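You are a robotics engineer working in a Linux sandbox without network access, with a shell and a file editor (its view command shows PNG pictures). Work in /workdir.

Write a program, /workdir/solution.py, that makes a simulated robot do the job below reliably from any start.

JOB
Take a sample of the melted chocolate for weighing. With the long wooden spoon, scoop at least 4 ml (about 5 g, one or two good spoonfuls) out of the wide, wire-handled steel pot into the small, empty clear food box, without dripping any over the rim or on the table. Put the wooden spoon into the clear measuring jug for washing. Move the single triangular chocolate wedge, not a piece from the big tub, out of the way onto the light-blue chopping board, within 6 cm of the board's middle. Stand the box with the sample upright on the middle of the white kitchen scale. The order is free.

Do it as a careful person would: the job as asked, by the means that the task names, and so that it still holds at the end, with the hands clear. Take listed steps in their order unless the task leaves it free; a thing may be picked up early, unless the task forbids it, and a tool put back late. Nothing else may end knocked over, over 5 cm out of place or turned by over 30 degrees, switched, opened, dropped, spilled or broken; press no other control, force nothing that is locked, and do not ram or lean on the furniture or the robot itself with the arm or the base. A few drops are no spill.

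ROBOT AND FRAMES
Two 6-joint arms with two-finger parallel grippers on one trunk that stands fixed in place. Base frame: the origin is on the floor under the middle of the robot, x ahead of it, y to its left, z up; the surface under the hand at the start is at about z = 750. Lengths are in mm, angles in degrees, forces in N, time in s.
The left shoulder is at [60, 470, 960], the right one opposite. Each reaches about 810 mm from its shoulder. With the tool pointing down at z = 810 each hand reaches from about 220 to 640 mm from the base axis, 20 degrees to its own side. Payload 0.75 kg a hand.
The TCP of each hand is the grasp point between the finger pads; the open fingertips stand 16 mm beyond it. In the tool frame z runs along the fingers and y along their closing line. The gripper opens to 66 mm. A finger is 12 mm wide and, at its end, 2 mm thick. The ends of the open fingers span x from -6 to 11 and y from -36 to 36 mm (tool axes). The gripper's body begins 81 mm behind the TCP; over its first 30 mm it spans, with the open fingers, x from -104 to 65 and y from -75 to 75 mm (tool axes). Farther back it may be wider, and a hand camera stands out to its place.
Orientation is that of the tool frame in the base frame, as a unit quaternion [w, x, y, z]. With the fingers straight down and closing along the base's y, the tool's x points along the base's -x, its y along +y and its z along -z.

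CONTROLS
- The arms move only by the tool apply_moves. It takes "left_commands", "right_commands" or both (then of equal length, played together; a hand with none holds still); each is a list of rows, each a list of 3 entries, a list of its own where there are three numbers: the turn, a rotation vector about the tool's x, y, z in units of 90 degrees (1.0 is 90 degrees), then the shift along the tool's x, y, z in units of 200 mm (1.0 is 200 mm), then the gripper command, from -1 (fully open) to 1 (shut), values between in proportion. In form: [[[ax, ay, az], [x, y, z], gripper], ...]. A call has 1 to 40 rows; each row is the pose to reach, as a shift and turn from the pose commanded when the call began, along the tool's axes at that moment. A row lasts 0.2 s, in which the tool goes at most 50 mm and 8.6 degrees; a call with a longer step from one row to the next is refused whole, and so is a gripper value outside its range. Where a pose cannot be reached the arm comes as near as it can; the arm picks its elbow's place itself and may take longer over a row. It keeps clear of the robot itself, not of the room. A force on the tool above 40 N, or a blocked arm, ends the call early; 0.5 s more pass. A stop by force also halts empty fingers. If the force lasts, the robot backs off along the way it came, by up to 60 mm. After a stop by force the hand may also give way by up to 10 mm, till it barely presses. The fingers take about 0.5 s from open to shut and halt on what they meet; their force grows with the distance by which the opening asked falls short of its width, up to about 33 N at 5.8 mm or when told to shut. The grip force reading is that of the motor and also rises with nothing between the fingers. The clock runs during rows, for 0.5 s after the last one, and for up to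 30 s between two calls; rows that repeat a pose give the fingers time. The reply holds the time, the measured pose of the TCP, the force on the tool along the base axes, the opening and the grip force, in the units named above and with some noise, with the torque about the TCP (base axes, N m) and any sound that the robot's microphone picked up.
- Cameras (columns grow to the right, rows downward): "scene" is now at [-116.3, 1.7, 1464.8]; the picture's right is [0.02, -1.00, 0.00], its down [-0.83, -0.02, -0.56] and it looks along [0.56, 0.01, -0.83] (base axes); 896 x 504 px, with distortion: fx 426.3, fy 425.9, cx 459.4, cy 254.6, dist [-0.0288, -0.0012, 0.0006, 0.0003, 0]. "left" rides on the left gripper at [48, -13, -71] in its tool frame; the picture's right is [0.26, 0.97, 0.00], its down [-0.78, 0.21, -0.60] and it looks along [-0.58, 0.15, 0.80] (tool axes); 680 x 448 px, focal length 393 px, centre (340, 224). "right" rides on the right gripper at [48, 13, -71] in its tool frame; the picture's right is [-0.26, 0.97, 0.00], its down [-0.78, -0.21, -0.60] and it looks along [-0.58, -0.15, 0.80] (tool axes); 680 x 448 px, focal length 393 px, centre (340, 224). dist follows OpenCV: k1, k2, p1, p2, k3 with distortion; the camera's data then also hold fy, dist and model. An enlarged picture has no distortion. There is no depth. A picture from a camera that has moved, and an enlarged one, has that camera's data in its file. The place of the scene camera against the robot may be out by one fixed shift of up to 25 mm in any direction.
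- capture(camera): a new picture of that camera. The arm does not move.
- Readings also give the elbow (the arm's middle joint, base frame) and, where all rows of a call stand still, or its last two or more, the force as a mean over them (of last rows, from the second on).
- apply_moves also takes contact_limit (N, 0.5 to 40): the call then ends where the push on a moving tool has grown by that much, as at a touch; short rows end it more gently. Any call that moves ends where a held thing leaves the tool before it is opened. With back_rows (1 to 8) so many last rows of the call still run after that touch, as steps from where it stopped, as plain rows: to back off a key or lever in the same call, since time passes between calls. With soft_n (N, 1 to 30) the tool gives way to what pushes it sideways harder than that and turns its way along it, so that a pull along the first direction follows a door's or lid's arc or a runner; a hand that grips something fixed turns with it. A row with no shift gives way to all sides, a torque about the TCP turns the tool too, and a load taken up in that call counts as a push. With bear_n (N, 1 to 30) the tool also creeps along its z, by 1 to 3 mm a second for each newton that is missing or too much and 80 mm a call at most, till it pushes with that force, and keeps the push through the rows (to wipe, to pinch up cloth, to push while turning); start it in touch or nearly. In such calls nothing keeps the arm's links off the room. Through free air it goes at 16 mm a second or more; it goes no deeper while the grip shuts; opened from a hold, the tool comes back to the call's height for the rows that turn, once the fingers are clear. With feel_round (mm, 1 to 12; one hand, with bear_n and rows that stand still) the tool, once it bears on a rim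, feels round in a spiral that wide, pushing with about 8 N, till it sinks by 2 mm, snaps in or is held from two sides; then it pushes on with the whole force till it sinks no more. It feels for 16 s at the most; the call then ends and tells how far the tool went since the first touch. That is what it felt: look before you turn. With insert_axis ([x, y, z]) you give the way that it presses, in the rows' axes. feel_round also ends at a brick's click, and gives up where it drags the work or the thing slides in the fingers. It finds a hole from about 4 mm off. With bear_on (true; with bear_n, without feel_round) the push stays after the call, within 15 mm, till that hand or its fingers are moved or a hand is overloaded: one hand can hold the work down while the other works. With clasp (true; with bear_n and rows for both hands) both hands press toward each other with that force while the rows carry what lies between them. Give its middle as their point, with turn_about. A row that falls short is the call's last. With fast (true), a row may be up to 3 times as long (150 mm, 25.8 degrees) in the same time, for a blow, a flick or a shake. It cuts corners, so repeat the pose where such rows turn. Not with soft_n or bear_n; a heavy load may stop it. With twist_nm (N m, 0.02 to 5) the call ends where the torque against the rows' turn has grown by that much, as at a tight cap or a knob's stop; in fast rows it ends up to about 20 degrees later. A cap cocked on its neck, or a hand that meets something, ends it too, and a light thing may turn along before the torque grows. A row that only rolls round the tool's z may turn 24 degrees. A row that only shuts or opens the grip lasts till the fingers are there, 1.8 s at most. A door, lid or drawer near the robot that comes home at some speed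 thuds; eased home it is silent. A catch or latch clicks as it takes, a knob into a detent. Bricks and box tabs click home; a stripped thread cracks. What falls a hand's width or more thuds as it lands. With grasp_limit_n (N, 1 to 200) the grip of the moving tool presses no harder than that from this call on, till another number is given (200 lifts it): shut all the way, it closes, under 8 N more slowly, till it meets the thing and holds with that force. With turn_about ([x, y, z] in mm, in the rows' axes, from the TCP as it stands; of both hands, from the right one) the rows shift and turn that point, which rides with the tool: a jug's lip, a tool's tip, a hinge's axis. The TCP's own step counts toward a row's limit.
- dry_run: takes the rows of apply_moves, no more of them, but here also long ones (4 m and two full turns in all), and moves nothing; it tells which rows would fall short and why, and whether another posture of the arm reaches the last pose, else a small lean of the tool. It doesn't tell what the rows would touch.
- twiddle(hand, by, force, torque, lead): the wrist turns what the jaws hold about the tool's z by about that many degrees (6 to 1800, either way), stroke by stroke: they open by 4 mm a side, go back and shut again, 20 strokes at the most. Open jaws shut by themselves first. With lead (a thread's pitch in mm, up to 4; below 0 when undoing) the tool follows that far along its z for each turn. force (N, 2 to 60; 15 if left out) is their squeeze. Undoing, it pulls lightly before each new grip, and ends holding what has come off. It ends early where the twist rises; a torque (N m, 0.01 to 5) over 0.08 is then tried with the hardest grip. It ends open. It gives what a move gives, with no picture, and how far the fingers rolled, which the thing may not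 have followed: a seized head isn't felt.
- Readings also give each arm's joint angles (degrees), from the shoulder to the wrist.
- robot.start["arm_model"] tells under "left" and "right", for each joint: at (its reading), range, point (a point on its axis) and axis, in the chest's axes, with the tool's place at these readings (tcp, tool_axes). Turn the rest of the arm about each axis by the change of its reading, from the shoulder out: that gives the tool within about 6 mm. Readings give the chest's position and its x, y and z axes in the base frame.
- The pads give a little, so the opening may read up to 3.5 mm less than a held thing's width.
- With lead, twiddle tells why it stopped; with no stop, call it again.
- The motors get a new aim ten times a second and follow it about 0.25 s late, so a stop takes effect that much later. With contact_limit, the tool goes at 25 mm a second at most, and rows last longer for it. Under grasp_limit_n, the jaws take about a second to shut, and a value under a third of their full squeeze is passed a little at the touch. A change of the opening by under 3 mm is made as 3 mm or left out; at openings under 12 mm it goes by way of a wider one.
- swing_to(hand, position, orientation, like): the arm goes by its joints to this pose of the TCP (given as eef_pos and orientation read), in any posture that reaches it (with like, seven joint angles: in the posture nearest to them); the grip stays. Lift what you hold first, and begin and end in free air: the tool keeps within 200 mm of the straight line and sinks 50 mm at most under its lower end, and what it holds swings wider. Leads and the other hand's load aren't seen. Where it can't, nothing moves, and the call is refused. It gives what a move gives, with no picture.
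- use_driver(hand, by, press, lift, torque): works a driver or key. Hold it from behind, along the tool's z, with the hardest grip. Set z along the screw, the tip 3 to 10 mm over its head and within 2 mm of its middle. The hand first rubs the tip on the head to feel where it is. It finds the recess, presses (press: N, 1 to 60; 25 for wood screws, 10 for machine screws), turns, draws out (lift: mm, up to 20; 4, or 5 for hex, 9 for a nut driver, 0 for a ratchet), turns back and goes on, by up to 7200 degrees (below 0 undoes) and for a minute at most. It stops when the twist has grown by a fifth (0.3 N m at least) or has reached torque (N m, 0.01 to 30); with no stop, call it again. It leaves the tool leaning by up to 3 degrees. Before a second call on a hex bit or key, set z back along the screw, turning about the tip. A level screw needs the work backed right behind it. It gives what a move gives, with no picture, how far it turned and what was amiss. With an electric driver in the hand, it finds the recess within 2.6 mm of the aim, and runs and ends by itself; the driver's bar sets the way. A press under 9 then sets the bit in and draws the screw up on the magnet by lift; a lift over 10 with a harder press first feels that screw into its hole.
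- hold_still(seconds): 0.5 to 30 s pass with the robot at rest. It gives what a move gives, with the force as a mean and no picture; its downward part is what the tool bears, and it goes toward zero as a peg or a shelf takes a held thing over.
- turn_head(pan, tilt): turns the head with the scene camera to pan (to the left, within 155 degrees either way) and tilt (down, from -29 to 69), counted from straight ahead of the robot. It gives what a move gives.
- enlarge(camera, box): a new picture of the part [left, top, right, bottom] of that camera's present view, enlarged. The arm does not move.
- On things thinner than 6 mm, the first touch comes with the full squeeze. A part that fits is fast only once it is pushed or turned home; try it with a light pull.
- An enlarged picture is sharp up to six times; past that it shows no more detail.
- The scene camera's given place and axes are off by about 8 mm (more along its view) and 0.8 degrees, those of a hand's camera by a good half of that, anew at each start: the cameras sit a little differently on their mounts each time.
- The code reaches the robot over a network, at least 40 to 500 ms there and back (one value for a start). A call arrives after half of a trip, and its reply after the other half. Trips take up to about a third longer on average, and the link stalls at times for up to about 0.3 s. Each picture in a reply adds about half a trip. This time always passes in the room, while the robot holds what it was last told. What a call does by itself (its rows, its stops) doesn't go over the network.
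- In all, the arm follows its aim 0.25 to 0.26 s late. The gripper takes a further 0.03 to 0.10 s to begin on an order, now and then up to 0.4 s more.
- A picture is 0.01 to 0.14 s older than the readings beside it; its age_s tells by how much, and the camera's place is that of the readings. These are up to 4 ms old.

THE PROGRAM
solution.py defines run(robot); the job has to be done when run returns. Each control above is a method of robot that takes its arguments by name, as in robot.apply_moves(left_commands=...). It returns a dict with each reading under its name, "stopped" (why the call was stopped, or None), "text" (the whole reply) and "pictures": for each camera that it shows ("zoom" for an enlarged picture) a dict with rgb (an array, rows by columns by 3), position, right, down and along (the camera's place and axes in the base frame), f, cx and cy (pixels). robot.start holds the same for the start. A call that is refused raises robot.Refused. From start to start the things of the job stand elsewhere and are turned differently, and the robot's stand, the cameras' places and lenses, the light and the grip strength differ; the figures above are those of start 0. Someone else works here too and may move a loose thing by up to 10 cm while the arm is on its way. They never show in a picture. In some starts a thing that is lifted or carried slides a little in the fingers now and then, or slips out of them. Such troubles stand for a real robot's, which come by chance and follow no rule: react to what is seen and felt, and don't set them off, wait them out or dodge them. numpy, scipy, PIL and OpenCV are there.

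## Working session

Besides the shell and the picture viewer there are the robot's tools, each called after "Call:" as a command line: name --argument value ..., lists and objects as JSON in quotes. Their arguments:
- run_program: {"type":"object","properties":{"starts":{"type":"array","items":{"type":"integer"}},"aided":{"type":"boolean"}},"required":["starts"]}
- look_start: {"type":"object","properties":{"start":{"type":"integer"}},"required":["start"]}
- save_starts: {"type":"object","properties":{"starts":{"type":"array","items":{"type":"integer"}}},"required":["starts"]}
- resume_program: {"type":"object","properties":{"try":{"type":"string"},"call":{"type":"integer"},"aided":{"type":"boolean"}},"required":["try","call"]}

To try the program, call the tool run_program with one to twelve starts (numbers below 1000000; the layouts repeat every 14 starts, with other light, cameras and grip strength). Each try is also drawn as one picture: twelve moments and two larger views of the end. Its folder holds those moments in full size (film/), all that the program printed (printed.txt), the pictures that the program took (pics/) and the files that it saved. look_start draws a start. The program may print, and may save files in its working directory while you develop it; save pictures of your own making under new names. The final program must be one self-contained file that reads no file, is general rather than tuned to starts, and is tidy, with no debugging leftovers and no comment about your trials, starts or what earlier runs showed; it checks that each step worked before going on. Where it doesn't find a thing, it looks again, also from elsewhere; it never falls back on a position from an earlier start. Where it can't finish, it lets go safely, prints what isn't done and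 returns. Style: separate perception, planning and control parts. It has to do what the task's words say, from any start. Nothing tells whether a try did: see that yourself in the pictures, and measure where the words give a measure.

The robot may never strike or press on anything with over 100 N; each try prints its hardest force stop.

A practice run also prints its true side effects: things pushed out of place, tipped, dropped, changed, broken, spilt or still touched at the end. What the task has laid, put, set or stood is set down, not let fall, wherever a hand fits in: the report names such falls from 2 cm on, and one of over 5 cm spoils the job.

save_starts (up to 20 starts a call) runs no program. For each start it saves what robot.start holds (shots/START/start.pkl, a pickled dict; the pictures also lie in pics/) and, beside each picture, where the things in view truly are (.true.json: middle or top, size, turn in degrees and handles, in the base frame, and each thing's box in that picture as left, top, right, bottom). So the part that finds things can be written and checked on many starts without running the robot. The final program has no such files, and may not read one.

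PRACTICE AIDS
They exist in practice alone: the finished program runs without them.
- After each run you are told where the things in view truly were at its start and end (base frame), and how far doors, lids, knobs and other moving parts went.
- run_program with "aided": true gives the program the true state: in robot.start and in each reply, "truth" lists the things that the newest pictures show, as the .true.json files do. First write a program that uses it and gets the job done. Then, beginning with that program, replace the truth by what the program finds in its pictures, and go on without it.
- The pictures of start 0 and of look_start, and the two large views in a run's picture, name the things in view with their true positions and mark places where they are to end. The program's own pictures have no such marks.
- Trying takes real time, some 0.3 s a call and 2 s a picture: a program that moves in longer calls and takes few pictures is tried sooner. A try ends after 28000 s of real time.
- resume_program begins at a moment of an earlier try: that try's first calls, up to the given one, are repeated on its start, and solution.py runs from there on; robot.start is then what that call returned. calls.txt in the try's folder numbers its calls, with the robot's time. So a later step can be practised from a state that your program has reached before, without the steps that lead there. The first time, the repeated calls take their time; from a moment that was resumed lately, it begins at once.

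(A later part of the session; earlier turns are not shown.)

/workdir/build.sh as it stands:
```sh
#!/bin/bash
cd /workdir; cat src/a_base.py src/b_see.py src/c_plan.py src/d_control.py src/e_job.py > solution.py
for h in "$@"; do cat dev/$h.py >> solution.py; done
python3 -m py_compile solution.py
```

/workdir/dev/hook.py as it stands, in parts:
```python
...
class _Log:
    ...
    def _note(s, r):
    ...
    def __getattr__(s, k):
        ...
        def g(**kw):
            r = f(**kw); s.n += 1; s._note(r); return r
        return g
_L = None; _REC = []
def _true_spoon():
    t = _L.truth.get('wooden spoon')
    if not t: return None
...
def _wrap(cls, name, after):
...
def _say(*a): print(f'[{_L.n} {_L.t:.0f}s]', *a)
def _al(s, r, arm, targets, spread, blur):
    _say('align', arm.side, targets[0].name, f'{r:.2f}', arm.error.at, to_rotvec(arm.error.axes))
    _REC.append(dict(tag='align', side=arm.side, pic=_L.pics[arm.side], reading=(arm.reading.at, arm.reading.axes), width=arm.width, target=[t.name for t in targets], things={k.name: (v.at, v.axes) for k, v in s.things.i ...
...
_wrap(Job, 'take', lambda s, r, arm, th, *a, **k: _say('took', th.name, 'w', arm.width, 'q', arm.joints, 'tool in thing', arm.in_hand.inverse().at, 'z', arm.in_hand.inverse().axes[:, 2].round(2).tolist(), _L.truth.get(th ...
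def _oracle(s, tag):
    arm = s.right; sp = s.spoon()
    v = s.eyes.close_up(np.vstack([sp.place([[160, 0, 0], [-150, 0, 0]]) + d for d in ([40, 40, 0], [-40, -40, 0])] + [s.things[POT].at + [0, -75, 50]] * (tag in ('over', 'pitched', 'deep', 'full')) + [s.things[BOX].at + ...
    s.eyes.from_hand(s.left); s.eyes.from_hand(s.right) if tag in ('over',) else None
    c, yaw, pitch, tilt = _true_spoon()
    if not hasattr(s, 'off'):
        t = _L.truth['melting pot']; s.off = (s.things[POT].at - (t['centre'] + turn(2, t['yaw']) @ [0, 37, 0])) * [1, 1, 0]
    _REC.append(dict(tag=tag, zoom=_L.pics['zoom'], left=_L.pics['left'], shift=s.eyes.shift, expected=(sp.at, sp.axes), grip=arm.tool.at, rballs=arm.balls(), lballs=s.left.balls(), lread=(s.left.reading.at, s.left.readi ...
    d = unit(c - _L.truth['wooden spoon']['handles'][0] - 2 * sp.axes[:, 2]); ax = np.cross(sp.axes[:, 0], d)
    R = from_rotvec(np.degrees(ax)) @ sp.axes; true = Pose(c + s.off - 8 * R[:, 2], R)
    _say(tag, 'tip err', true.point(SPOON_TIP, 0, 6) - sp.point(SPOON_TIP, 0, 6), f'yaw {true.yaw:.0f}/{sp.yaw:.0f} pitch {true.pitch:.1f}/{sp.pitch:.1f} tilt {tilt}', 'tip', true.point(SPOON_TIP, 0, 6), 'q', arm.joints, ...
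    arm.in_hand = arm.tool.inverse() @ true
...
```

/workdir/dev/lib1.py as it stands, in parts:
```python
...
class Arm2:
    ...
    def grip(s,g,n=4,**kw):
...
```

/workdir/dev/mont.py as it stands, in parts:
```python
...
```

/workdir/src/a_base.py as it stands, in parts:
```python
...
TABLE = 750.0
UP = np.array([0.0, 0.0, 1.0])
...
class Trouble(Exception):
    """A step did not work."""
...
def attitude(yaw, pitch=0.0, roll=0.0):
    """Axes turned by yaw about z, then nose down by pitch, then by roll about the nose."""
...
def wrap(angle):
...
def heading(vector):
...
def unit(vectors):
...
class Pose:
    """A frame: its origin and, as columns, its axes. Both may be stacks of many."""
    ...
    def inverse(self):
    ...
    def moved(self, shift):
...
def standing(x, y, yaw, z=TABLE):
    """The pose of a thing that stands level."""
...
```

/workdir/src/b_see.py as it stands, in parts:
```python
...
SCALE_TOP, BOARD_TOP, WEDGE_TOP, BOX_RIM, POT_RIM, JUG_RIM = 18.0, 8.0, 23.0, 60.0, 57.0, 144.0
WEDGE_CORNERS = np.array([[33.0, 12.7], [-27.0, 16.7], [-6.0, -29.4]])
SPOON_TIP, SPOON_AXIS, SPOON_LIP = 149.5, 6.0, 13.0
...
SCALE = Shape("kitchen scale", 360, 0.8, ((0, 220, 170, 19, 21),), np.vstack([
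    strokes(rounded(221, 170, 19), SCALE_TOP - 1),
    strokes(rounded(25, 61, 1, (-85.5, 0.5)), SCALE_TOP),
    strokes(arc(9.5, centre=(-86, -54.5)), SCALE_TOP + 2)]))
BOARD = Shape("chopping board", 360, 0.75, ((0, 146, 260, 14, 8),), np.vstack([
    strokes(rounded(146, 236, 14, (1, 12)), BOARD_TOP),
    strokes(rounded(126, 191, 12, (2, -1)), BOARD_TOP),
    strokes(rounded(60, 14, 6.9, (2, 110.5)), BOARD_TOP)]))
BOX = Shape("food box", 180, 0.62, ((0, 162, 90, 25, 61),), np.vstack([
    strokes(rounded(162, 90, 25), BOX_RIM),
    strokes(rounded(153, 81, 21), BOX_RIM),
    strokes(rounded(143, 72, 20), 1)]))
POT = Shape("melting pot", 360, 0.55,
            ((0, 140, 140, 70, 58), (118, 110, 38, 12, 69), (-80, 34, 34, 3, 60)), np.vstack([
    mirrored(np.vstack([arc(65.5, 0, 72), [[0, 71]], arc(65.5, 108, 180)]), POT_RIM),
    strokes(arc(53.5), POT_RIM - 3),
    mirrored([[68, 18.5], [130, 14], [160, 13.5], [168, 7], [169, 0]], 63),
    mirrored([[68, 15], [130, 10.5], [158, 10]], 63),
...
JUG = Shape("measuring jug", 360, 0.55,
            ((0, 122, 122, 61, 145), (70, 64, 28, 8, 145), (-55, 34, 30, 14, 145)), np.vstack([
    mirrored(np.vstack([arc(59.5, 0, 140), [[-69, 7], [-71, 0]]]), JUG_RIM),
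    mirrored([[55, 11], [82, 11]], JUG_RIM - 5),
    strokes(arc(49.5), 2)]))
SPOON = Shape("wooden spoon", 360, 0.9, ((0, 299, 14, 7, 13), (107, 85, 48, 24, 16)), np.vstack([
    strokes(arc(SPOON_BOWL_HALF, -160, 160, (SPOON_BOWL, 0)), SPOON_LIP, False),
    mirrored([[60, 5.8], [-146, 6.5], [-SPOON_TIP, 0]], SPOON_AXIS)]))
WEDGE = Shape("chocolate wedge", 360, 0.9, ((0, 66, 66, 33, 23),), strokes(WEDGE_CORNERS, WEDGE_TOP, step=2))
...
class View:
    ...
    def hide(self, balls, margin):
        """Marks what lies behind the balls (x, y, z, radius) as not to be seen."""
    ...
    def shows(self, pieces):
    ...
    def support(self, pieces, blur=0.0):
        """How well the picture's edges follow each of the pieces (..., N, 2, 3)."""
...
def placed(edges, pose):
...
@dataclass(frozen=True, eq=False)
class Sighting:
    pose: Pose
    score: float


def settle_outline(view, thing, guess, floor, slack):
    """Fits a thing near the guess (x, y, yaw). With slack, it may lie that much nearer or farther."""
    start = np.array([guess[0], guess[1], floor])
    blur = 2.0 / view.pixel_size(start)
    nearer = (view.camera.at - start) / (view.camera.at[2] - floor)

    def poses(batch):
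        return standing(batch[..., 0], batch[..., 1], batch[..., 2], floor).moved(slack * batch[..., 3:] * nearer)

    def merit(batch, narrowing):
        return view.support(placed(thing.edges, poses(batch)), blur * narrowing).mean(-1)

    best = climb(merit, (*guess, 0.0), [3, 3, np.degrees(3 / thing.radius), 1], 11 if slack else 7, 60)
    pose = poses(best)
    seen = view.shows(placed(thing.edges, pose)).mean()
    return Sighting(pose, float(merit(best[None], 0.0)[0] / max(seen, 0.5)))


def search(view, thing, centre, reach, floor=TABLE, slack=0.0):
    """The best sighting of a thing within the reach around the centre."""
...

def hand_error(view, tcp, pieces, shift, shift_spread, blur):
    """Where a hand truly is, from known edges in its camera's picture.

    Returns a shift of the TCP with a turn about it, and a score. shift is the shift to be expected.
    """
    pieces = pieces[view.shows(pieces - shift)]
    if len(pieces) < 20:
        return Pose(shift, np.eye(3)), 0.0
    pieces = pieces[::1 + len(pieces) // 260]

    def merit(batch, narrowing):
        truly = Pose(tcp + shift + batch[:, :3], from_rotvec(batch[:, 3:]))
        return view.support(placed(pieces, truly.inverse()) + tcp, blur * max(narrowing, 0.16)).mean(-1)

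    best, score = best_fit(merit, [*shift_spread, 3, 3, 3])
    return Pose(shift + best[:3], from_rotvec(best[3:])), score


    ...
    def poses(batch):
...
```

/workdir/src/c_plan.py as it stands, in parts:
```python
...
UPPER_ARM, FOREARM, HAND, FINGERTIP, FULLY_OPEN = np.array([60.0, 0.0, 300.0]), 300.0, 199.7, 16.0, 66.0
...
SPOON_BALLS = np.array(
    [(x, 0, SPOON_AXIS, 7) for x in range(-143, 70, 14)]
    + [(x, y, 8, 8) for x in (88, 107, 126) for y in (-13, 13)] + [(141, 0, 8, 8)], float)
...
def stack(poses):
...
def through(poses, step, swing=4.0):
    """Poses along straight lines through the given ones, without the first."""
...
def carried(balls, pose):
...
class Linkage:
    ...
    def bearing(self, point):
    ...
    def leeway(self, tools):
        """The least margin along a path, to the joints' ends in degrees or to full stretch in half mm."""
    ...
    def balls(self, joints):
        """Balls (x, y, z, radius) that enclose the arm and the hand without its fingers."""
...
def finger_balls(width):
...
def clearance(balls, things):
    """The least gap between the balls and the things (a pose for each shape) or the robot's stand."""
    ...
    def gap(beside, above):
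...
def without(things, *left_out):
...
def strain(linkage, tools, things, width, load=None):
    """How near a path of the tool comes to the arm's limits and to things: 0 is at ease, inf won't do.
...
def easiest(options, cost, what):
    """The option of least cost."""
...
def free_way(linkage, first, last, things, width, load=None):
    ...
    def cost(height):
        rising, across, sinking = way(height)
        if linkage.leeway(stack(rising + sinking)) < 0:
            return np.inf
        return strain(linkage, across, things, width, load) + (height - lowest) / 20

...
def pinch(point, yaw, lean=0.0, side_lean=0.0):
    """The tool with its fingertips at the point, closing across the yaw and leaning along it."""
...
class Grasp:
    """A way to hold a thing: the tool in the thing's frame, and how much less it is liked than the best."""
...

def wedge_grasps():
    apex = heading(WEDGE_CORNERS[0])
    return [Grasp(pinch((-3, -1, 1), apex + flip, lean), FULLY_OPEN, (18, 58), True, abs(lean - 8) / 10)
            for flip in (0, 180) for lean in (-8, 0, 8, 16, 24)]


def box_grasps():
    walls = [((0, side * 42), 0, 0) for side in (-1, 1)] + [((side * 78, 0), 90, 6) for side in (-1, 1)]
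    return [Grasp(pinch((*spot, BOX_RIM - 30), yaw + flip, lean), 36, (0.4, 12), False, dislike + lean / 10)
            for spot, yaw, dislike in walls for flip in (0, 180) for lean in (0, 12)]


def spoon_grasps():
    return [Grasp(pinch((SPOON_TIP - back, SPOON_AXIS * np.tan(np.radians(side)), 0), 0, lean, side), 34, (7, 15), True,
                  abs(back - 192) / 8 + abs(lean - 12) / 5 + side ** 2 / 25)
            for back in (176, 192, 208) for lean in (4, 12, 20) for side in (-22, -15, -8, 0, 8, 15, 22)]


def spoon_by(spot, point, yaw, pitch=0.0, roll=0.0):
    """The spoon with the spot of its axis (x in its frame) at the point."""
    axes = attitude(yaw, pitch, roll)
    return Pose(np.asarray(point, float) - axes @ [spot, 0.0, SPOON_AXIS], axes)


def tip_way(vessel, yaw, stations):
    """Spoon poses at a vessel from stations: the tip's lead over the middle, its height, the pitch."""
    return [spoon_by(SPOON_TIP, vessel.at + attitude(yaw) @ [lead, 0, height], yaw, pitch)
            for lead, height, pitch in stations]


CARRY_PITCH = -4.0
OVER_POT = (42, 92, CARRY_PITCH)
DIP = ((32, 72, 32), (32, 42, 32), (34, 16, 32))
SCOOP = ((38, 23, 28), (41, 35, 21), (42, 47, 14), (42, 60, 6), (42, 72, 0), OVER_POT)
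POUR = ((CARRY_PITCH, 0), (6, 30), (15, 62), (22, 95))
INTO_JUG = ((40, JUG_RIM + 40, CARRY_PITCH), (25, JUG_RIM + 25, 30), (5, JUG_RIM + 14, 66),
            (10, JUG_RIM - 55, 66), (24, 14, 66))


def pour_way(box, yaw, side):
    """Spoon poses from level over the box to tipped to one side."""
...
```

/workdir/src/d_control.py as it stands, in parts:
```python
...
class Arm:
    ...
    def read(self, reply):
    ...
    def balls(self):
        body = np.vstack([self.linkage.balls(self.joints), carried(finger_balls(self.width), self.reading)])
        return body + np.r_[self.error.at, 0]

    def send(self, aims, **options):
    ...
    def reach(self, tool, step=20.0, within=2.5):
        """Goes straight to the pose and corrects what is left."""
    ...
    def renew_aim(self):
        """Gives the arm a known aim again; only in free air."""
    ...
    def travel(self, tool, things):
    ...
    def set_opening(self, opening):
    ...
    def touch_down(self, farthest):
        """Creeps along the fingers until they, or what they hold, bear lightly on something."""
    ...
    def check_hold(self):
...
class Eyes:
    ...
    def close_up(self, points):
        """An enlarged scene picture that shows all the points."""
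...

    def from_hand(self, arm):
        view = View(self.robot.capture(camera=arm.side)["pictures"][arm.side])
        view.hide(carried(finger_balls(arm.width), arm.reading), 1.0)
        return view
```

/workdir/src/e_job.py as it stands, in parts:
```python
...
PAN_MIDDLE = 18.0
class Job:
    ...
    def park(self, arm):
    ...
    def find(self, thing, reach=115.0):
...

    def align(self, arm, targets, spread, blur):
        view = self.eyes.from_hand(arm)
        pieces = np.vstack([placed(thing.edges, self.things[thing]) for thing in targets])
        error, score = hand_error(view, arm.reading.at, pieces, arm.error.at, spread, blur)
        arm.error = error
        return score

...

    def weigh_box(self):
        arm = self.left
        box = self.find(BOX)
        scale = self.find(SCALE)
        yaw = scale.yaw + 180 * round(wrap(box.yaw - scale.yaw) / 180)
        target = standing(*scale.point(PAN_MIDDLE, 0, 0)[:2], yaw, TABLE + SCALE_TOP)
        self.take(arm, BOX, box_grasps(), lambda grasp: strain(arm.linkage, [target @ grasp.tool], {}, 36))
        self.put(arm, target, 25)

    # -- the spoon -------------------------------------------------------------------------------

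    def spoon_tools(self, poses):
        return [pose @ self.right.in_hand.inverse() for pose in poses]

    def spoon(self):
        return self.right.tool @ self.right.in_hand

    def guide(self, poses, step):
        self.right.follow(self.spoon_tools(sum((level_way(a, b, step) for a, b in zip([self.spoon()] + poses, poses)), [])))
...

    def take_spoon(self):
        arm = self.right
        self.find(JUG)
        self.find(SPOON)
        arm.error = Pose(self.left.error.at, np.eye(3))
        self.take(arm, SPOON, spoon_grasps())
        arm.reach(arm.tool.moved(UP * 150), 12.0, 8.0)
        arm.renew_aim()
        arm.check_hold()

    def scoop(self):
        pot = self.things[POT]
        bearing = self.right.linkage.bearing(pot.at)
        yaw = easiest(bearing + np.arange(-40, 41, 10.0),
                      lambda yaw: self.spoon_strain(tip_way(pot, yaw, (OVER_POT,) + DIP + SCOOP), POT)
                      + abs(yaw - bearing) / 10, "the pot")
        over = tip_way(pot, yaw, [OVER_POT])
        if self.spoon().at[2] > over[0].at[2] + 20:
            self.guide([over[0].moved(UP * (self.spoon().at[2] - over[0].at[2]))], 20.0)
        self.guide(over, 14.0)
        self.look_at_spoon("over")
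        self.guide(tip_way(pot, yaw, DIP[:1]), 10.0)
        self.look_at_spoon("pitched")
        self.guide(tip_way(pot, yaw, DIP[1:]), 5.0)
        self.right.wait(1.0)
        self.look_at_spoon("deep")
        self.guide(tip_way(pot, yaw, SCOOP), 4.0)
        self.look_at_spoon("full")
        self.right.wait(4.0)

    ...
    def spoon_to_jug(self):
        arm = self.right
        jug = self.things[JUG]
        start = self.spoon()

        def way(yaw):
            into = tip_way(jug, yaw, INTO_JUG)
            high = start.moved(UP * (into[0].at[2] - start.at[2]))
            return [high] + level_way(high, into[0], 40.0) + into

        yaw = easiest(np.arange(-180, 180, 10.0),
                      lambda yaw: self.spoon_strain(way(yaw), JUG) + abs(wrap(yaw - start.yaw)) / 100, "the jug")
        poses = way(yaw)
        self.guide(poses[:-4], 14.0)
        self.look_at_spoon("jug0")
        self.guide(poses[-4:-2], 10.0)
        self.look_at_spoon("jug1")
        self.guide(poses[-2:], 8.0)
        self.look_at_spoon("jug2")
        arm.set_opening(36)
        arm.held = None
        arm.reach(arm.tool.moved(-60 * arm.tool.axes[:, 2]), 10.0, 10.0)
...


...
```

View /tmp/m.png

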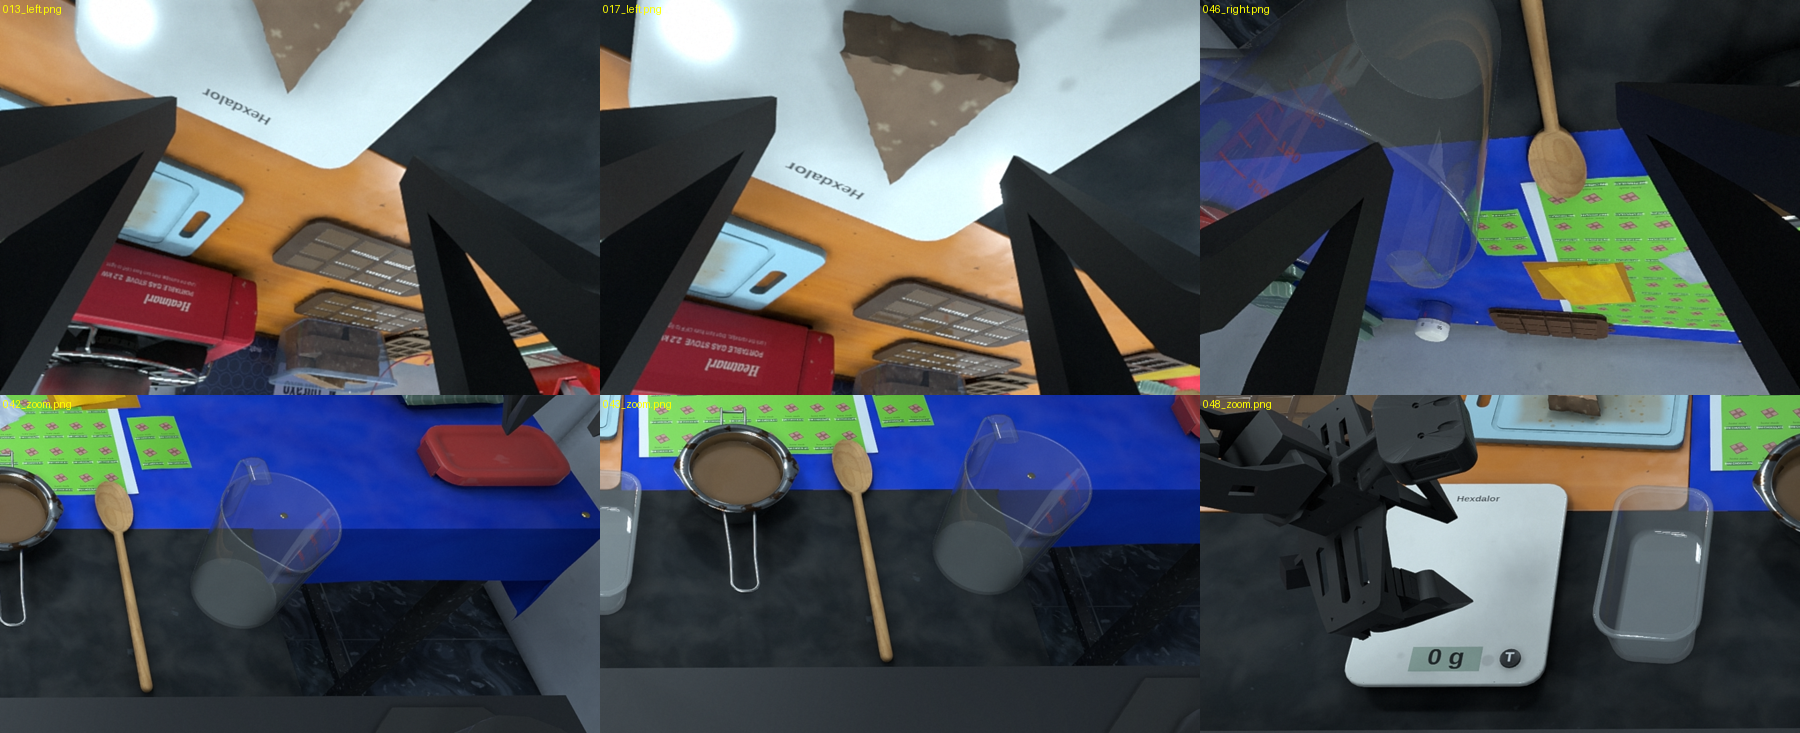

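```bash
cd /workdir; python3 - <<'E'
s=open('src/b_see.py').read()
s=s.replace('''class Sighting:
    pose: Pose
    score: float
''','''class Sighting:
    """A pose, how well the picture bears it out, and how much of the thing is in sight there."""
    pose: Pose
    score: float
    seen: float
''')
s=s.replace('''def settle_outline(view, thing, guess, floor, slack):''','''def sighting_at(view, thing, pose, least_seen=0.5):
    pieces = placed(thing.edges, pose)
    seen = float(view.shows(pieces).mean())
    return Sighting(pose, float(view.support(pieces).mean() / max(seen, least_seen)), seen)


def settle_outline(view, thing, guess, floor, slack=0.0):''')
s=s.replace('''    pose = poses(best)
    seen = view.shows(placed(thing.edges, pose)).mean()
    return Sighting(pose, float(merit(best[None], 0.0)[0] / max(seen, 0.5)))
''','''    return sighting_at(view, thing, poses(best))
''')
s=s.replace('''def hand_error(''','''def track(view, thing, pose, reach):
    """The pose of a thing that was at the given one: the same unless it is seen elsewhere, None if it is gone."""
    old = sighting_at(view, thing, pose, 0.05)
    if old.seen > 0.6 and old.score > 1.25 * thing.least_score:
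        return pose
    new = search(view, thing, pose.at[:2], (reach, reach), pose.at[2])
    if new.score >= thing.least_score and new.score > old.score + 0.15 and (old.seen > 0.2 or new.seen > 0.8):
        return new.pose
    return None if old.seen > 0.3 and old.score < 0.55 * thing.least_score else pose


def hand_error(''')
open('src/b_see.py','w').write(s)

s=open('src/c_plan.py').read()
a=s.index('def wedge_grasps'); b=s.index('def spoon_by')
s=s[:a]+'''def wedge_grasps():
    apex = heading(WEDGE_CORNERS[0])
    return [Grasp(pinch(attitude(apex) @ [3, 0, 1], apex + flip, lean), FULLY_OPEN, (18, 58), True, abs(lean - 8) / 10)
            for flip in (0, 180) for lean in (0, 8, 16, 24)]


def box_grasps():
    walls = [((0, side * 42), 0, 0) for side in (-1, 1)] + [((side * 78, 0), 90, 6) for side in (-1, 1)]
    return [Grasp(pinch((*spot, BOX_RIM - 30), yaw + flip, lean), 40, (0.4, 12), False, dislike + lean / 10)
            for spot, yaw, dislike in walls for flip in (0, 180) for lean in (0, 12)]


def spoon_grasp(back, lean, side_lean, dislike, flip=0):
    """A grip on the spoon's handle, that far back from its tip."""
    point = (SPOON_TIP - back, SPOON_AXIS * np.tan(np.radians(side_lean)) * (-1 if flip else 1), 0)
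    return Grasp(pinch(point, flip, lean, side_lean), 44, (7, 15), True, dislike + side_lean ** 2 / 25)


def scooping_grasps():
    return [spoon_grasp(back, lean, side, abs(back - 192) / 8 + abs(lean - 12) / 5)
            for back in (176, 192, 208) for lean in (4, 12, 20) for side in (-10, 0, 10)]


def shifting_grasps():
    return [spoon_grasp(back, lean, side, abs(back - 130) / 50 + abs(lean) / 10 + flip / 60, flip)
            for back in (100, 130, 240, 260, 280) for lean in (-15, 0, 15) for side in (-10, 0, 10) for flip in (0, 180)]


def grasp_strain(linkage, grasp, pose, things):
    tool = pose @ grasp.tool
    return grasp.dislike + strain(linkage, [tool.moved(UP * height) for height in (0, 25, 50, 90)], things, grasp.opening)


def spoon_shift(linkage, spoon, things):
    """For a spoon that lies hemmed in: a grip to shift it by, and a place near by with room to take it."""
    def place_cost(place):
        way = stack(through([spoon, place], 15.0, 6.0))
        if clearance(carried(SPOON_BALLS, way), things) < min(4.0, clearance(carried(SPOON_BALLS, spoon), things)):
            return np.inf
        return grasp_strain(linkage, usual, place, things) + spoon.gap(place)[0] / 15 + spoon.gap(place)[1] / 8

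    def cost(option):
        grasp, place = option
        return costs[place] + sum(grasp_strain(linkage, grasp, pose, things) for pose in (spoon, place))

    usual = min(scooping_grasps(), key=lambda grasp: grasp.dislike)
    places = [spoon @ standing(ahead, aside, yaw, 0.0)
              for ahead in (-30, 0, 30) for aside in range(-90, 91, 15) for yaw in (-24, -12, 0, 12, 24)]
    costs = {place: place_cost(place) for place in places}
    grasps = sorted(shifting_grasps(), key=lambda grasp: grasp_strain(linkage, grasp, spoon, things))[:10]
    return easiest([(grasp, place) for grasp in grasps for place in sorted(places, key=costs.get)[:8]], cost, "free the spoon")


'''+s[b:]
open('src/c_plan.py','w').write(s)

s=open('src/d_control.py').read()
s=s.replace('''        body = np.vstack([self.linkage.balls(self.joints), carried(finger_balls(self.width), self.reading)])
        return body + np.r_[self.error.at, 0]
''','''        """The balls of the arm and the hand where they are now."""
        body = np.vstack([self.linkage.balls(self.joints), carried(finger_balls(self.width), self.reading)])
        return body + np.r_[self.error.at, 0]
''')
s=s.replace('''    def from_hand(self, arm):''','''    def around(self, things, reach):
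        """An enlarged scene picture of the things (a pose for each shape) and of what is within the reach."""
        return self.close_up([pose.at + [x * (reach + 0.6 * thing.radius), y * (reach + 0.6 * thing.radius), z]
                              for thing, pose in things.items() for x in (-1, 1) for y in (-1, 1) for z in (0, 80)])

    def from_hand(self, arm):''')
open('src/d_control.py','w').write(s)

s=open('src/e_job.py').read()
a=s.index('    def align('); b=s.index('    def weigh_box')
s=s[:a]+'''    def moved(self, *things):
        """Looks whether any of the things is somewhere else now, and notes where."""
        things = {thing: self.things[thing] for thing in things if thing in self.things}
        view = self.eyes.around(things, 90.0)
        for arm in (self.left, self.right):
            if arm.held:
                view.hide(carried(arm.load, arm.tool), 8.0)
        changed = False
        for thing, old in things.items():
            new = track(view, thing, old, 115.0)
            if new is None:
                raise Trouble(f"the {thing.name} is gone from its place")
            changed |= new is not old
            self.things[thing] = new
        return changed

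    def align(self, arm, thing, spread, blur):
        view = self.eyes.from_hand(arm)
        error, score = hand_error(view, arm.reading.at, placed(thing.edges, self.things[thing]), arm.error.at, spread, blur)
        arm.error = error
        return score

    # -- handling --------------------------------------------------------------------------------

    def obstacles(self, thing):
        return without(self.things, thing, *((SCALE, BOARD) if thing is WEDGE else ()))

    def approach(self, arm, thing, grasp):
        """Brings the open hand just over its grip. Tells whether things were still in place on the way."""
        tool = self.things[thing] @ grasp.tool
        near = [other for other, pose in self.things.items()
                if other is thing or other in (JUG, POT, BOX) and np.linalg.norm(pose.at - tool.at) < 280]
        high, middle = (165, 80) if thing is SPOON else (95, 0)
        arm.set_opening(grasp.opening)
        arm.travel(tool.moved(UP * high + 25 * tool.axes[:, 0] * [1, 1, 0]), self.things)
        if self.moved(*near):
            return False
        self.align(arm, thing, (16, 16, 4), 14.0)
        if middle:
            arm.reach(tool.moved(UP * middle), 12.0, 4.0)
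            if self.moved(*near):
                return False
        arm.reach(tool.moved(UP * 42), 10.0)
        self.align(arm, thing, (5, 5, 3), 10.0)
        return True

    def take(self, arm, thing, choose):
        for _ in range(3):
            grasp = choose()
            if self.approach(arm, thing, grasp):
                break
        else:
            raise Trouble(f"things around the {thing.name} do not stay in place")
        pose = self.things[thing]
        tool = pose @ grasp.tool
        arm.reach(tool.moved(UP * 25), 8.0, 1.5)
        if grasp.grounded:
            arm.reach(tool.moved(UP * 6), 6.0, 4.0)
            arm.touch_down(25)
            if thing is SPOON:
                arm.set_opening(20)
                arm.touch_down(10)
            arm.error = arm.error.moved(UP * (tool.at[2] - arm.tool.at[2]))
        else:
            arm.reach(tool, 6.0, 4.0)
        arm.set_opening(0)
        arm.held, arm.grasp, arm.in_hand = thing, grasp, arm.tool.inverse() @ pose
        arm.check_hold()
        del self.things[thing]

    def set_down(self, arm, target):
        thing = arm.held
        arm.reach((target @ arm.in_hand.inverse()).moved(UP * 8), 8.0, 4.0)
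        arm.touch_down(30)
        arm.set_opening(arm.grasp.opening)
        arm.held = None
        self.things[thing] = target
        arm.reach(arm.tool.moved(UP * 70), 12.0, 10.0)

    def put(self, arm, support, place, lift):
        """Carries the held thing to its place on the support; place() tells where that is."""
        height = max(arm.tool.at[2], (place() @ arm.in_hand.inverse()).at[2]) + lift
        arm.reach(arm.tool.moved(UP * (height - arm.tool.at[2])), 10.0, 8.0)
        for _ in range(3):
            arm.check_hold()
            tool = place() @ arm.in_hand.inverse()
            arm.travel(tool.moved(UP * (height - tool.at[2])), self.things)
            if not self.moved(support):
                break
        arm.check_hold()
        self.set_down(arm, place())

    def move_wedge(self):
        arm = self.left

        def place(tool):
            board = self.things[BOARD].at
            spot = board + 20 * unit((arm.linkage.shoulder - board) * [1, 1, 0])
            return standing(*spot[:2], arm.linkage.bearing(spot) + 180 - tool.yaw, TABLE + BOARD_TOP)

        def cost(grasp):
            return sum(grasp_strain(arm.linkage, grasp, pose, self.obstacles(WEDGE))
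                       for pose in (self.things[WEDGE], place(grasp.tool)))

        self.find(WEDGE)
        self.take(arm, WEDGE, lambda: easiest(wedge_grasps(), cost, "take the wedge"))
        self.put(arm, BOARD, lambda: place(arm.in_hand.inverse()), 35)

'''+s[b:]
a=s.index('    def weigh_box'); b=s.index('    # -- the spoon')
s=s[:a]+'''    def weigh_box(self):
        arm = self.left
        box = self.find(BOX)

        def place():
            scale = self.things[SCALE]
            yaw = scale.yaw + 180 * round(wrap(box.yaw - scale.yaw) / 180)
            return standing(*scale.point(PAN_MIDDLE, 0, 0)[:2], yaw, TABLE + SCALE_TOP)

        def cost(grasp):
            return sum(grasp_strain(arm.linkage, grasp, pose, without(self.things, BOX, SCALE))
                       for pose in (self.things[BOX], place()))

        self.find(SCALE)
        self.take(arm, BOX, lambda: easiest(box_grasps(), cost, "take the box"))
        self.put(arm, SCALE, place, 25)

'''+s[b:]
a=s.index('    def take_spoon'); b=s.index('    def scoop')
s=s[:a]+'''    def take_spoon(self):
        arm = self.right
        shift_to = []

        def choose():
            spoon, others = self.things[SPOON], self.obstacles(SPOON)
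            costs = {grasp: grasp_strain(arm.linkage, grasp, spoon, others) for grasp in scooping_grasps()}
            shift_to.clear()
            if min(costs.values()) < 25:
                return min(costs, key=costs.get)
            grasp, place = spoon_shift(arm.linkage, spoon, others)
            shift_to.append(place)
            return grasp

        arm.error = Pose(self.left.error.at, np.eye(3))
        for _ in range(3):
            self.take(arm, SPOON, choose)
            if not shift_to:
                break
            arm.reach(arm.tool.moved(UP * 8), 4.0, 8.0)
            self.set_down(arm, shift_to[0])
            self.park(arm)
            self.find(SPOON)
        arm.reach(arm.tool.moved(UP * 150), 12.0, 8.0)
        arm.renew_aim()
        arm.check_hold()

'''+s[b:]
s=s.replace('''        jug = self.things[JUG]
        start''','''        jug = self.find(JUG)
        start''')
open('src/e_job.py','w').write(s)

s=open('dev/hook.py').read()
s=s.replace("def _al(s, r, arm, targets, spread, blur):\n","def _al(s, r, arm, thing, spread, blur):\n    targets=[thing]\n")
s=s.replace("def _oracle","_wrap(Job, 'moved', lambda s, r, *th: r and _say('MOVED', [(t.name, s.things[t].at) for t in th if t in s.things]))\ndef _oracle")
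open('dev/hook.py','w').write(s)
E
./build.sh hook
```

```text
(no output)
```

Call:
run_program --starts '[14,16]' --aided true

```text
start 14: the program ran to its end; ended at 18 s after 9 calls; force stops 0; side effects: none; picture: runs/014_start14/film.png
truly, at the start (base frame, mm): wooden spoon middle [370.0, -230.0, 758.0], turned 0.0 degrees; melting pot middle [399.0, -84.0, 784.0], turned -91.0 degrees; food box middle [350.0, 72.0, 780.0], turned 175.0 degrees; measuring jug middle [366.0, -355.0, 822.0], turned 0.0 degrees; chocolate wedge middle [381.0, 243.0, 779.0], turned -90.0 degrees; chopping board top [607.0, 163.0, 758.0], turned -93.0 degrees; kitchen scale pan top [378.0, 250.0, 768.0], turned -90.0 degrees; kitchen scale tare button middle [274.0, 195.0, 769.0], slid to -0.0 (shut 0.0, open 2.0); kitchen scale middle [360.0, 250.0, 759.0], turned -90.0 degrees; chopping board middle [608.0, 175.0, 754.0], turned -93.0 degrees
truly, at the end (base frame, mm): wooden spoon middle [370.0, -230.0, 758.0], turned 0.0 degrees; melting pot middle [399.0, -84.0, 784.0], turned -91.0 degrees; food box middle [350.0, 72.0, 780.0], turned 175.0 degrees; measuring jug middle [366.0, -355.0, 822.0], turned 0.0 degrees; chocolate wedge middle [381.0, 243.0, 779.0], turned -90.0 degrees; chopping board top [607.0, 163.0, 758.0], turned -93.0 degrees; kitchen scale pan top [378.0, 250.0, 768.0], turned -90.0 degrees; kitchen scale middle [360.0, 250.0, 759.0], turned -90.0 degrees; kitchen scale tare button middle [274.0, 195.0, 769.0], slid to -0.0 (shut 0.0, open 2.0); filled mould middle [589.0, 475.0, 753.0], turned 2.0 degrees
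truly, parts that move: kitchen scale tare button slides from 0 (shut) to 2 (open) mm: -0 at the start, -0 to -0 on the way, -0 at the end
[8 10s] find chocolate wedge [377.3 257.  768. ] 0 [381.0, 243.0, 779.0]
Traceback (most recent call last):
  File "solution.py", line 1272, in run
    try: _run(_L)
         ~~~~^^^^
  File "solution.py", line 1207, in run
    job.move_wedge()
    ~~~~~~~~~~~~~~^^
  File "solution.py", line 1066, in move_wedge
    self.take(arm, WEDGE, lambda: easiest(wedge_grasps(), cost, "take the wedge"))
    ~~~~~~~~~^^^^^^^^^^^^^^^^^^^^^^^^^^^^^^^^^^^^^^^^^^^^^^^^^^^^^^^^^^^^^^^^^^^^^
  File "solution.py", line 1243, in g
    r = f(s, *a, **k); after(s, r, *a, **k); return r
  File "solution.py", line 1010, in take
    if self.approach(arm, thing, grasp):
       ~~~~~~~~~~~~~^^^^^^^^^^^^^^^^^^^
  File "solution.py", line 995, in approach
    arm.travel(tool.moved(UP * high + 25 * tool.axes[:, 0] * [1, 1, 0]), self.things)
    ~~~~~~~~~~^^^^^^^^^^^^^^^^^^^^^^^^^^^^^^^^^^^^^^^^^^^^^^^^^^^^^^^^^^^^^^^^^^^^^^^
  File "solution.py", line 825, in travel
    self.follow(free_way(self.linkage, self.tool, tool, things, self.width, self.load))
                ~~~~~~~~^^^^^^^^^^^^^^^^^^^^^^^^^^^^^^^^^^^^^^^^^^^^^^^^^^^^^^^^^^^^^^
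  File "solution.py", line 606, in free_way
    return sum(way(easiest(lowest + np.arange(0, 200, 20.0), cost, "move the hand")), [])
                   ~~~~~~~^^^^^^^^^^^^^^^^^^^^^^^^^^^^^^^^^^^^^^^^^^^^^^^^^^^^^^^^^
  File "solution.py", line 579, in easiest
    raise Trouble(f"no free way to {what}")
<run_path>.Trouble: no free way to move the hand
[9 10s] end 31s real

start 16: the program ran to its end; ended at 85 s after 51 calls; force stops 1, the hardest at 48 N; side effects: none; picture: runs/014_start16/film.png
truly, at the start (base frame, mm): wooden spoon middle [370.0, -180.0, 758.0], turned 0.0 degrees; melting pot middle [479.0, -50.0, 784.0], turned 90.0 degrees; food box middle [306.0, 94.0, 780.0], turned 2.0 degrees; measuring jug middle [425.0, -280.0, 822.0], turned 0.0 degrees; chocolate wedge middle [381.0, 293.0, 779.0], turned -90.0 degrees; chopping board top [607.0, 213.0, 758.0], turned -93.0 degrees; kitchen scale pan top [378.0, 300.0, 768.0], turned -90.0 degrees; kitchen scale tare button middle [274.0, 245.0, 769.0], slid to -0.0 (shut 0.0, open 2.0); kitchen scale middle [360.0, 300.0, 759.0], turned -90.0 degrees
truly, at the end (base frame, mm): wooden spoon middle [371.0, -188.0, 758.0], turned 4.0 degrees; melting pot middle [479.0, -50.0, 784.0], turned 90.0 degrees; food box middle [306.0, 94.0, 780.0], turned 2.0 degrees; measuring jug middle [425.0, -280.0, 822.0], turned 0.0 degrees; chocolate wedge middle [589.0, 224.0, 769.0], turned -140.0 degrees; chopping board top [610.0, 218.0, 758.0], turned -94.0 degrees; kitchen scale pan top [378.0, 300.0, 768.0], turned -90.0 degrees; kitchen scale tare button middle [274.0, 245.0, 769.0], slid to -0.0 (shut 0.0, open 2.0); kitchen scale middle [360.0, 300.0, 759.0], turned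 -90.0 degrees; label strip middle [602.0, -262.0, 751.0], its own corners [[550.0, -231.0, 750.0], [554.0, -299.0, 750.0], [654.0, -293.0, 750.0], [650.0, -225.0, 750.0]], 100% lying open; foil wrapper middle [668.0, -27.0, 751.0], its own corners [[619.0, -19.0, 751.0], [647.0, -72.0, 751.0], [717.0, -35.0, 750.0], [689.0, 18.0, 751.0]], 100% lying open; foil wrapper middle [671.0, -33.0, 751.0], its own corners [[621.0, -37.0, 751.0], [661.0, -82.0, 751.0], [721.0, -29.0, 751.0], [681.0, 16.0, 751.0]], 100% lying open; foil wrapper middle [674.0, -35.0, 751.0], its own corners [[624.0, -33.0, 751.0], [658.0, -82.0, 751.0], [724.0, -37.0, 751.0], [690.0, 12.0, 751.0]], 100% lying open; label sheet middle [703.0, -66.0, 750.0], its own corners [[501.0, 78.0, 750.0], [507.0, -219.0, 751.0], [905.0, -210.0, 750.0], [899.0, 87.0, 750.0]], 100% lying open; chopping board middle [611.0, 230.0, 754.0], turned -94.0 degrees; gold pouch middle [734.0, -202.0, 751.0], its own corners [[666.0, -164.0, 751.0], [672.0, -249.0, 750.0], [802.0, -240.0, 750.0], [796.0, -155.0, 750.0]], 100% lying open
truly, parts that move: kitchen scale tare button slides from 0 (shut) to 2 (open) mm: -0 at the start, -0 to -0 on the way, -0 at the end; gas knob turns from 0 (shut) to 170 (open) degrees: 0 at the start, 0 to 0 on the way, 0 at the end; cartridge lever slides from 0 (shut) to 34 (open) mm: 34 at the start, 34 to 34 on the way, 34 at the end; cartridge cover turns from 0 (shut) to 100 (open) degrees: -0 at the start, -0 to -0 on the way, -0 at the end
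[8 10s] find chocolate wedge [373.  295.2 768. ] 1 [381.0, 293.0, 779.0]
[11 23s] align left chocolate wedge 1.09 [-5.9 -6.2  0.8] [ 0.9  0.4 -0.8]
[14 28s] align left chocolate wedge 0.93 [-3.5 -3.3  2.9] [ 0.6  1.  -0.1]
[20 37s] touch left [376.6 299.2 785.6] tool [373.1 295.9 788.5]
[21 39s] took chocolate wedge w 45.6 q [ 31.9  19.8 123.1 -12.7  32.4  64.2] tool in thing [-0.3  2.8 16.4] z [0.12, 0.06, -0.99] [380.0, 298.0, 779.0]
[26 46s] MOVED [('chopping board', array([601. , 209.7, 750. ]))]
[31 54s] touch left [589.2 225.  775.3] tool [585.7 221.7 774.5]
[41 71s] align right wooden spoon 1.08 [ -0.5 -13.3   1.7] [ 0.2  3.  -6.7]
[46 78s] align right wooden spoon 1.23 [  5.2 -12.6   4.6] [-3.1  2.8 -8.5]
[49 84s] touch right [ 314.3 -172.3  769.6] tool [ 319.5 -184.9  774.2]
Traceback (most recent call last):
  File "solution.py", line 1272, in run
    try: _run(_L)
         ~~~~^^^^
  File "solution.py", line 1209, in run
    job.take_spoon()
    ~~~~~~~~~~~~~~^^
  File "solution.py", line 1132, in take_spoon
    self.take(arm, SPOON, choose)
    ~~~~~~~~~^^^^^^^^^^^^^^^^^^^^
  File "solution.py", line 1243, in g
    r = f(s, *a, **k); after(s, r, *a, **k); return r
  File "solution.py", line 1021, in take
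    arm.set_opening(20)
    ~~~~~~~~~~~~~~~^^^^
  File "solution.py", line 834, in set_opening
    self.wait(0.8)
    ~~~~~~~~~^^^^^
  File "solution.py", line 829, in wait
    self.send([self.aim] * min(40, max(1, int(seconds / 0.2))))
    ~~~~~~~~~^^^^^^^^^^^^^^^^^^^^^^^^^^^^^^^^^^^^^^^^^^^^^^^^^^
  File "solution.py", line 779, in send
    raise Trouble(f"the {self.side} arm was stopped: {reply['stopped']}")
<run_path>.Trouble: the right arm was stopped: stopped in row 1 (right hand): the force on the tool passed its limit at 48 N (the readings are from after the stop); the commanded pose is now the measured one
[51 85s] end 134s real
```

```bash
cd /workdir; tail -8 runs/014_start16/calls.txt | cut -c1-250; ls runs/014_start16/pics | grep png | tail -8| tr '\n' ' '; cd runs/014_start16/pics; python3 ../../../dev/mont.py /tmp/m.png 3 600 $(ls *right.png | tail -2) $(ls *zoom.png | tail -2 | head -1) $(ls ../film/* | tail -3)
```

```text
44 76.0 s enlarge
45 78.0 s apply_moves
46 78.2 s capture
47 79.9 s apply_moves
48 81.7 s apply_moves
49 83.7 s apply_moves
50 84.7 s apply_moves
51 85.0 s enlarge
017_left.png 032_zoom.png 034_zoom.png 050_zoom.png 051_right.png 054_zoom.png 057_right.png 063_zoom.png 
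```

View /tmp/m.png

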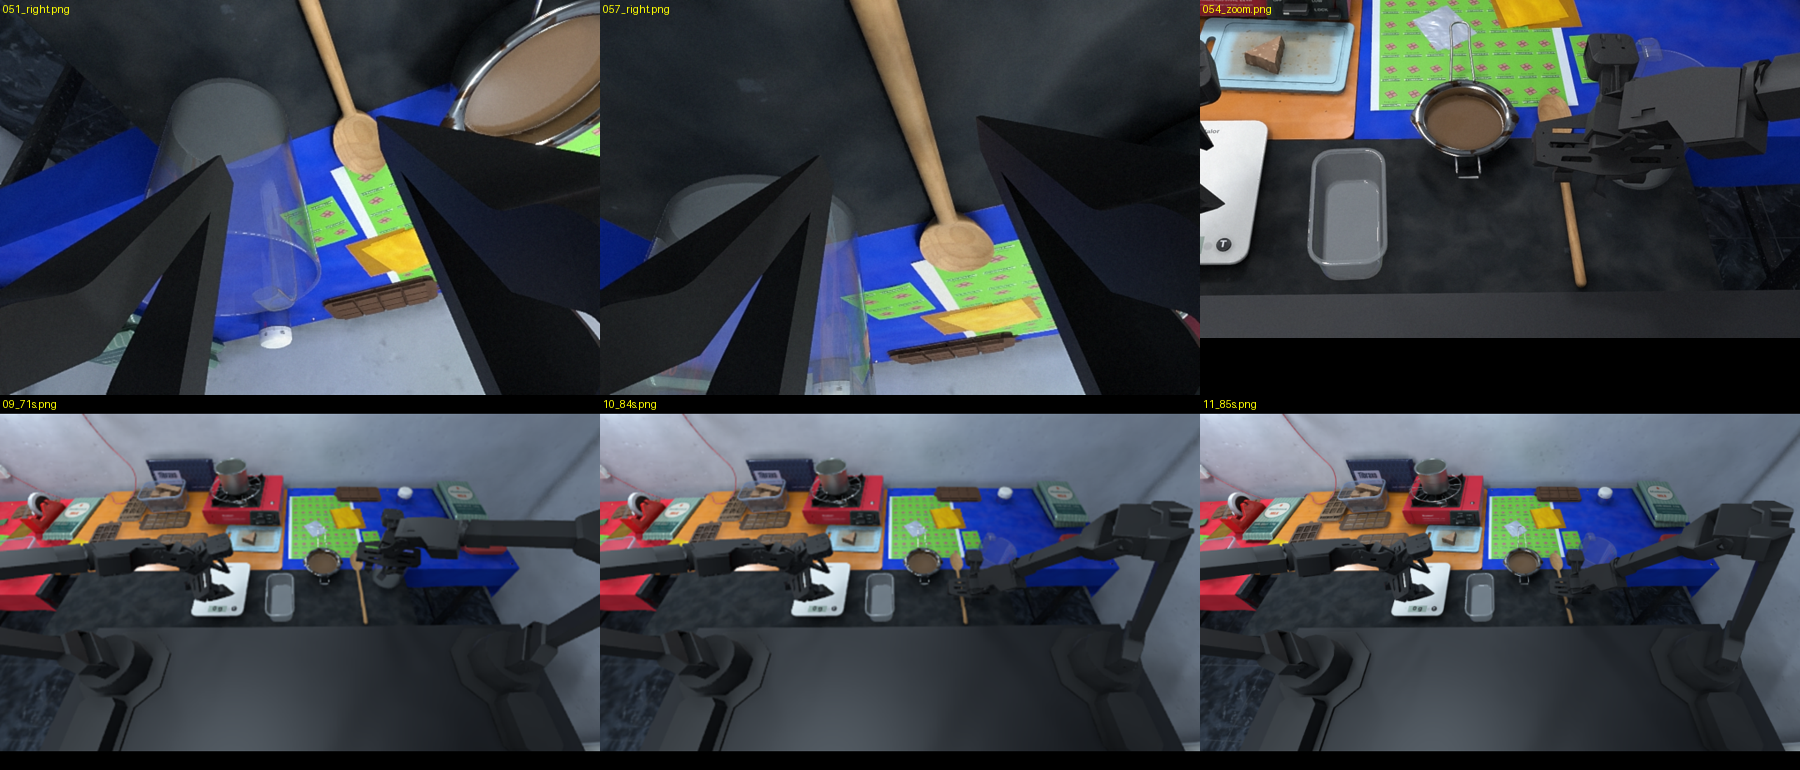

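```bash
cd /workdir; python3 - <<'E'
s=open('src/c_plan.py').read()
s=s.replace("if linkage.leeway(stack(rising + sinking)) < 0:","if min(linkage.leeway(stack(rising)), linkage.leeway(stack(sinking))) < 0:")
open('src/c_plan.py','w').write(s)
s=open('dev/hook.py').read()
s=s.replace("""            r = f(**kw); s.n += 1; s._note(r); return r""","""            r = f(**kw); s.n += 1; s._note(r)
            sd = 'left' if 'left_commands' in kw or kw.get('hand') == 'left' else 'right'
            if 'time_s' in r: open('log.txt', 'a').write(f"{s.n} {s.t} {k} {sd} rows {len(kw.get(sd + '_commands', []))} {({a: b for a, b in kw.items() if 'commands' not in a and a not in ('position', 'orientation', 'like', 'hand')})} p {r[sd + '_eef_pos']} F {r[sd + '_force']} w {r[sd + '_gripper_width']} {r[sd + '_finger_force']} {r['stopped'] or ''} | {' '.join(l for l in r['text'].splitlines() if not l.startswith(('left', 'right', 'chest', 'head', 'time', 'truth')))[:260]}\\n")
            return r""")
open('dev/hook.py','w').write(s)
open('dev/nowedge.py','w').write("Job.move_wedge = lambda s: None\nJob.weigh_box = lambda s: None\n")
E
./build.sh hook nowedge
```

```text
(no output)
```

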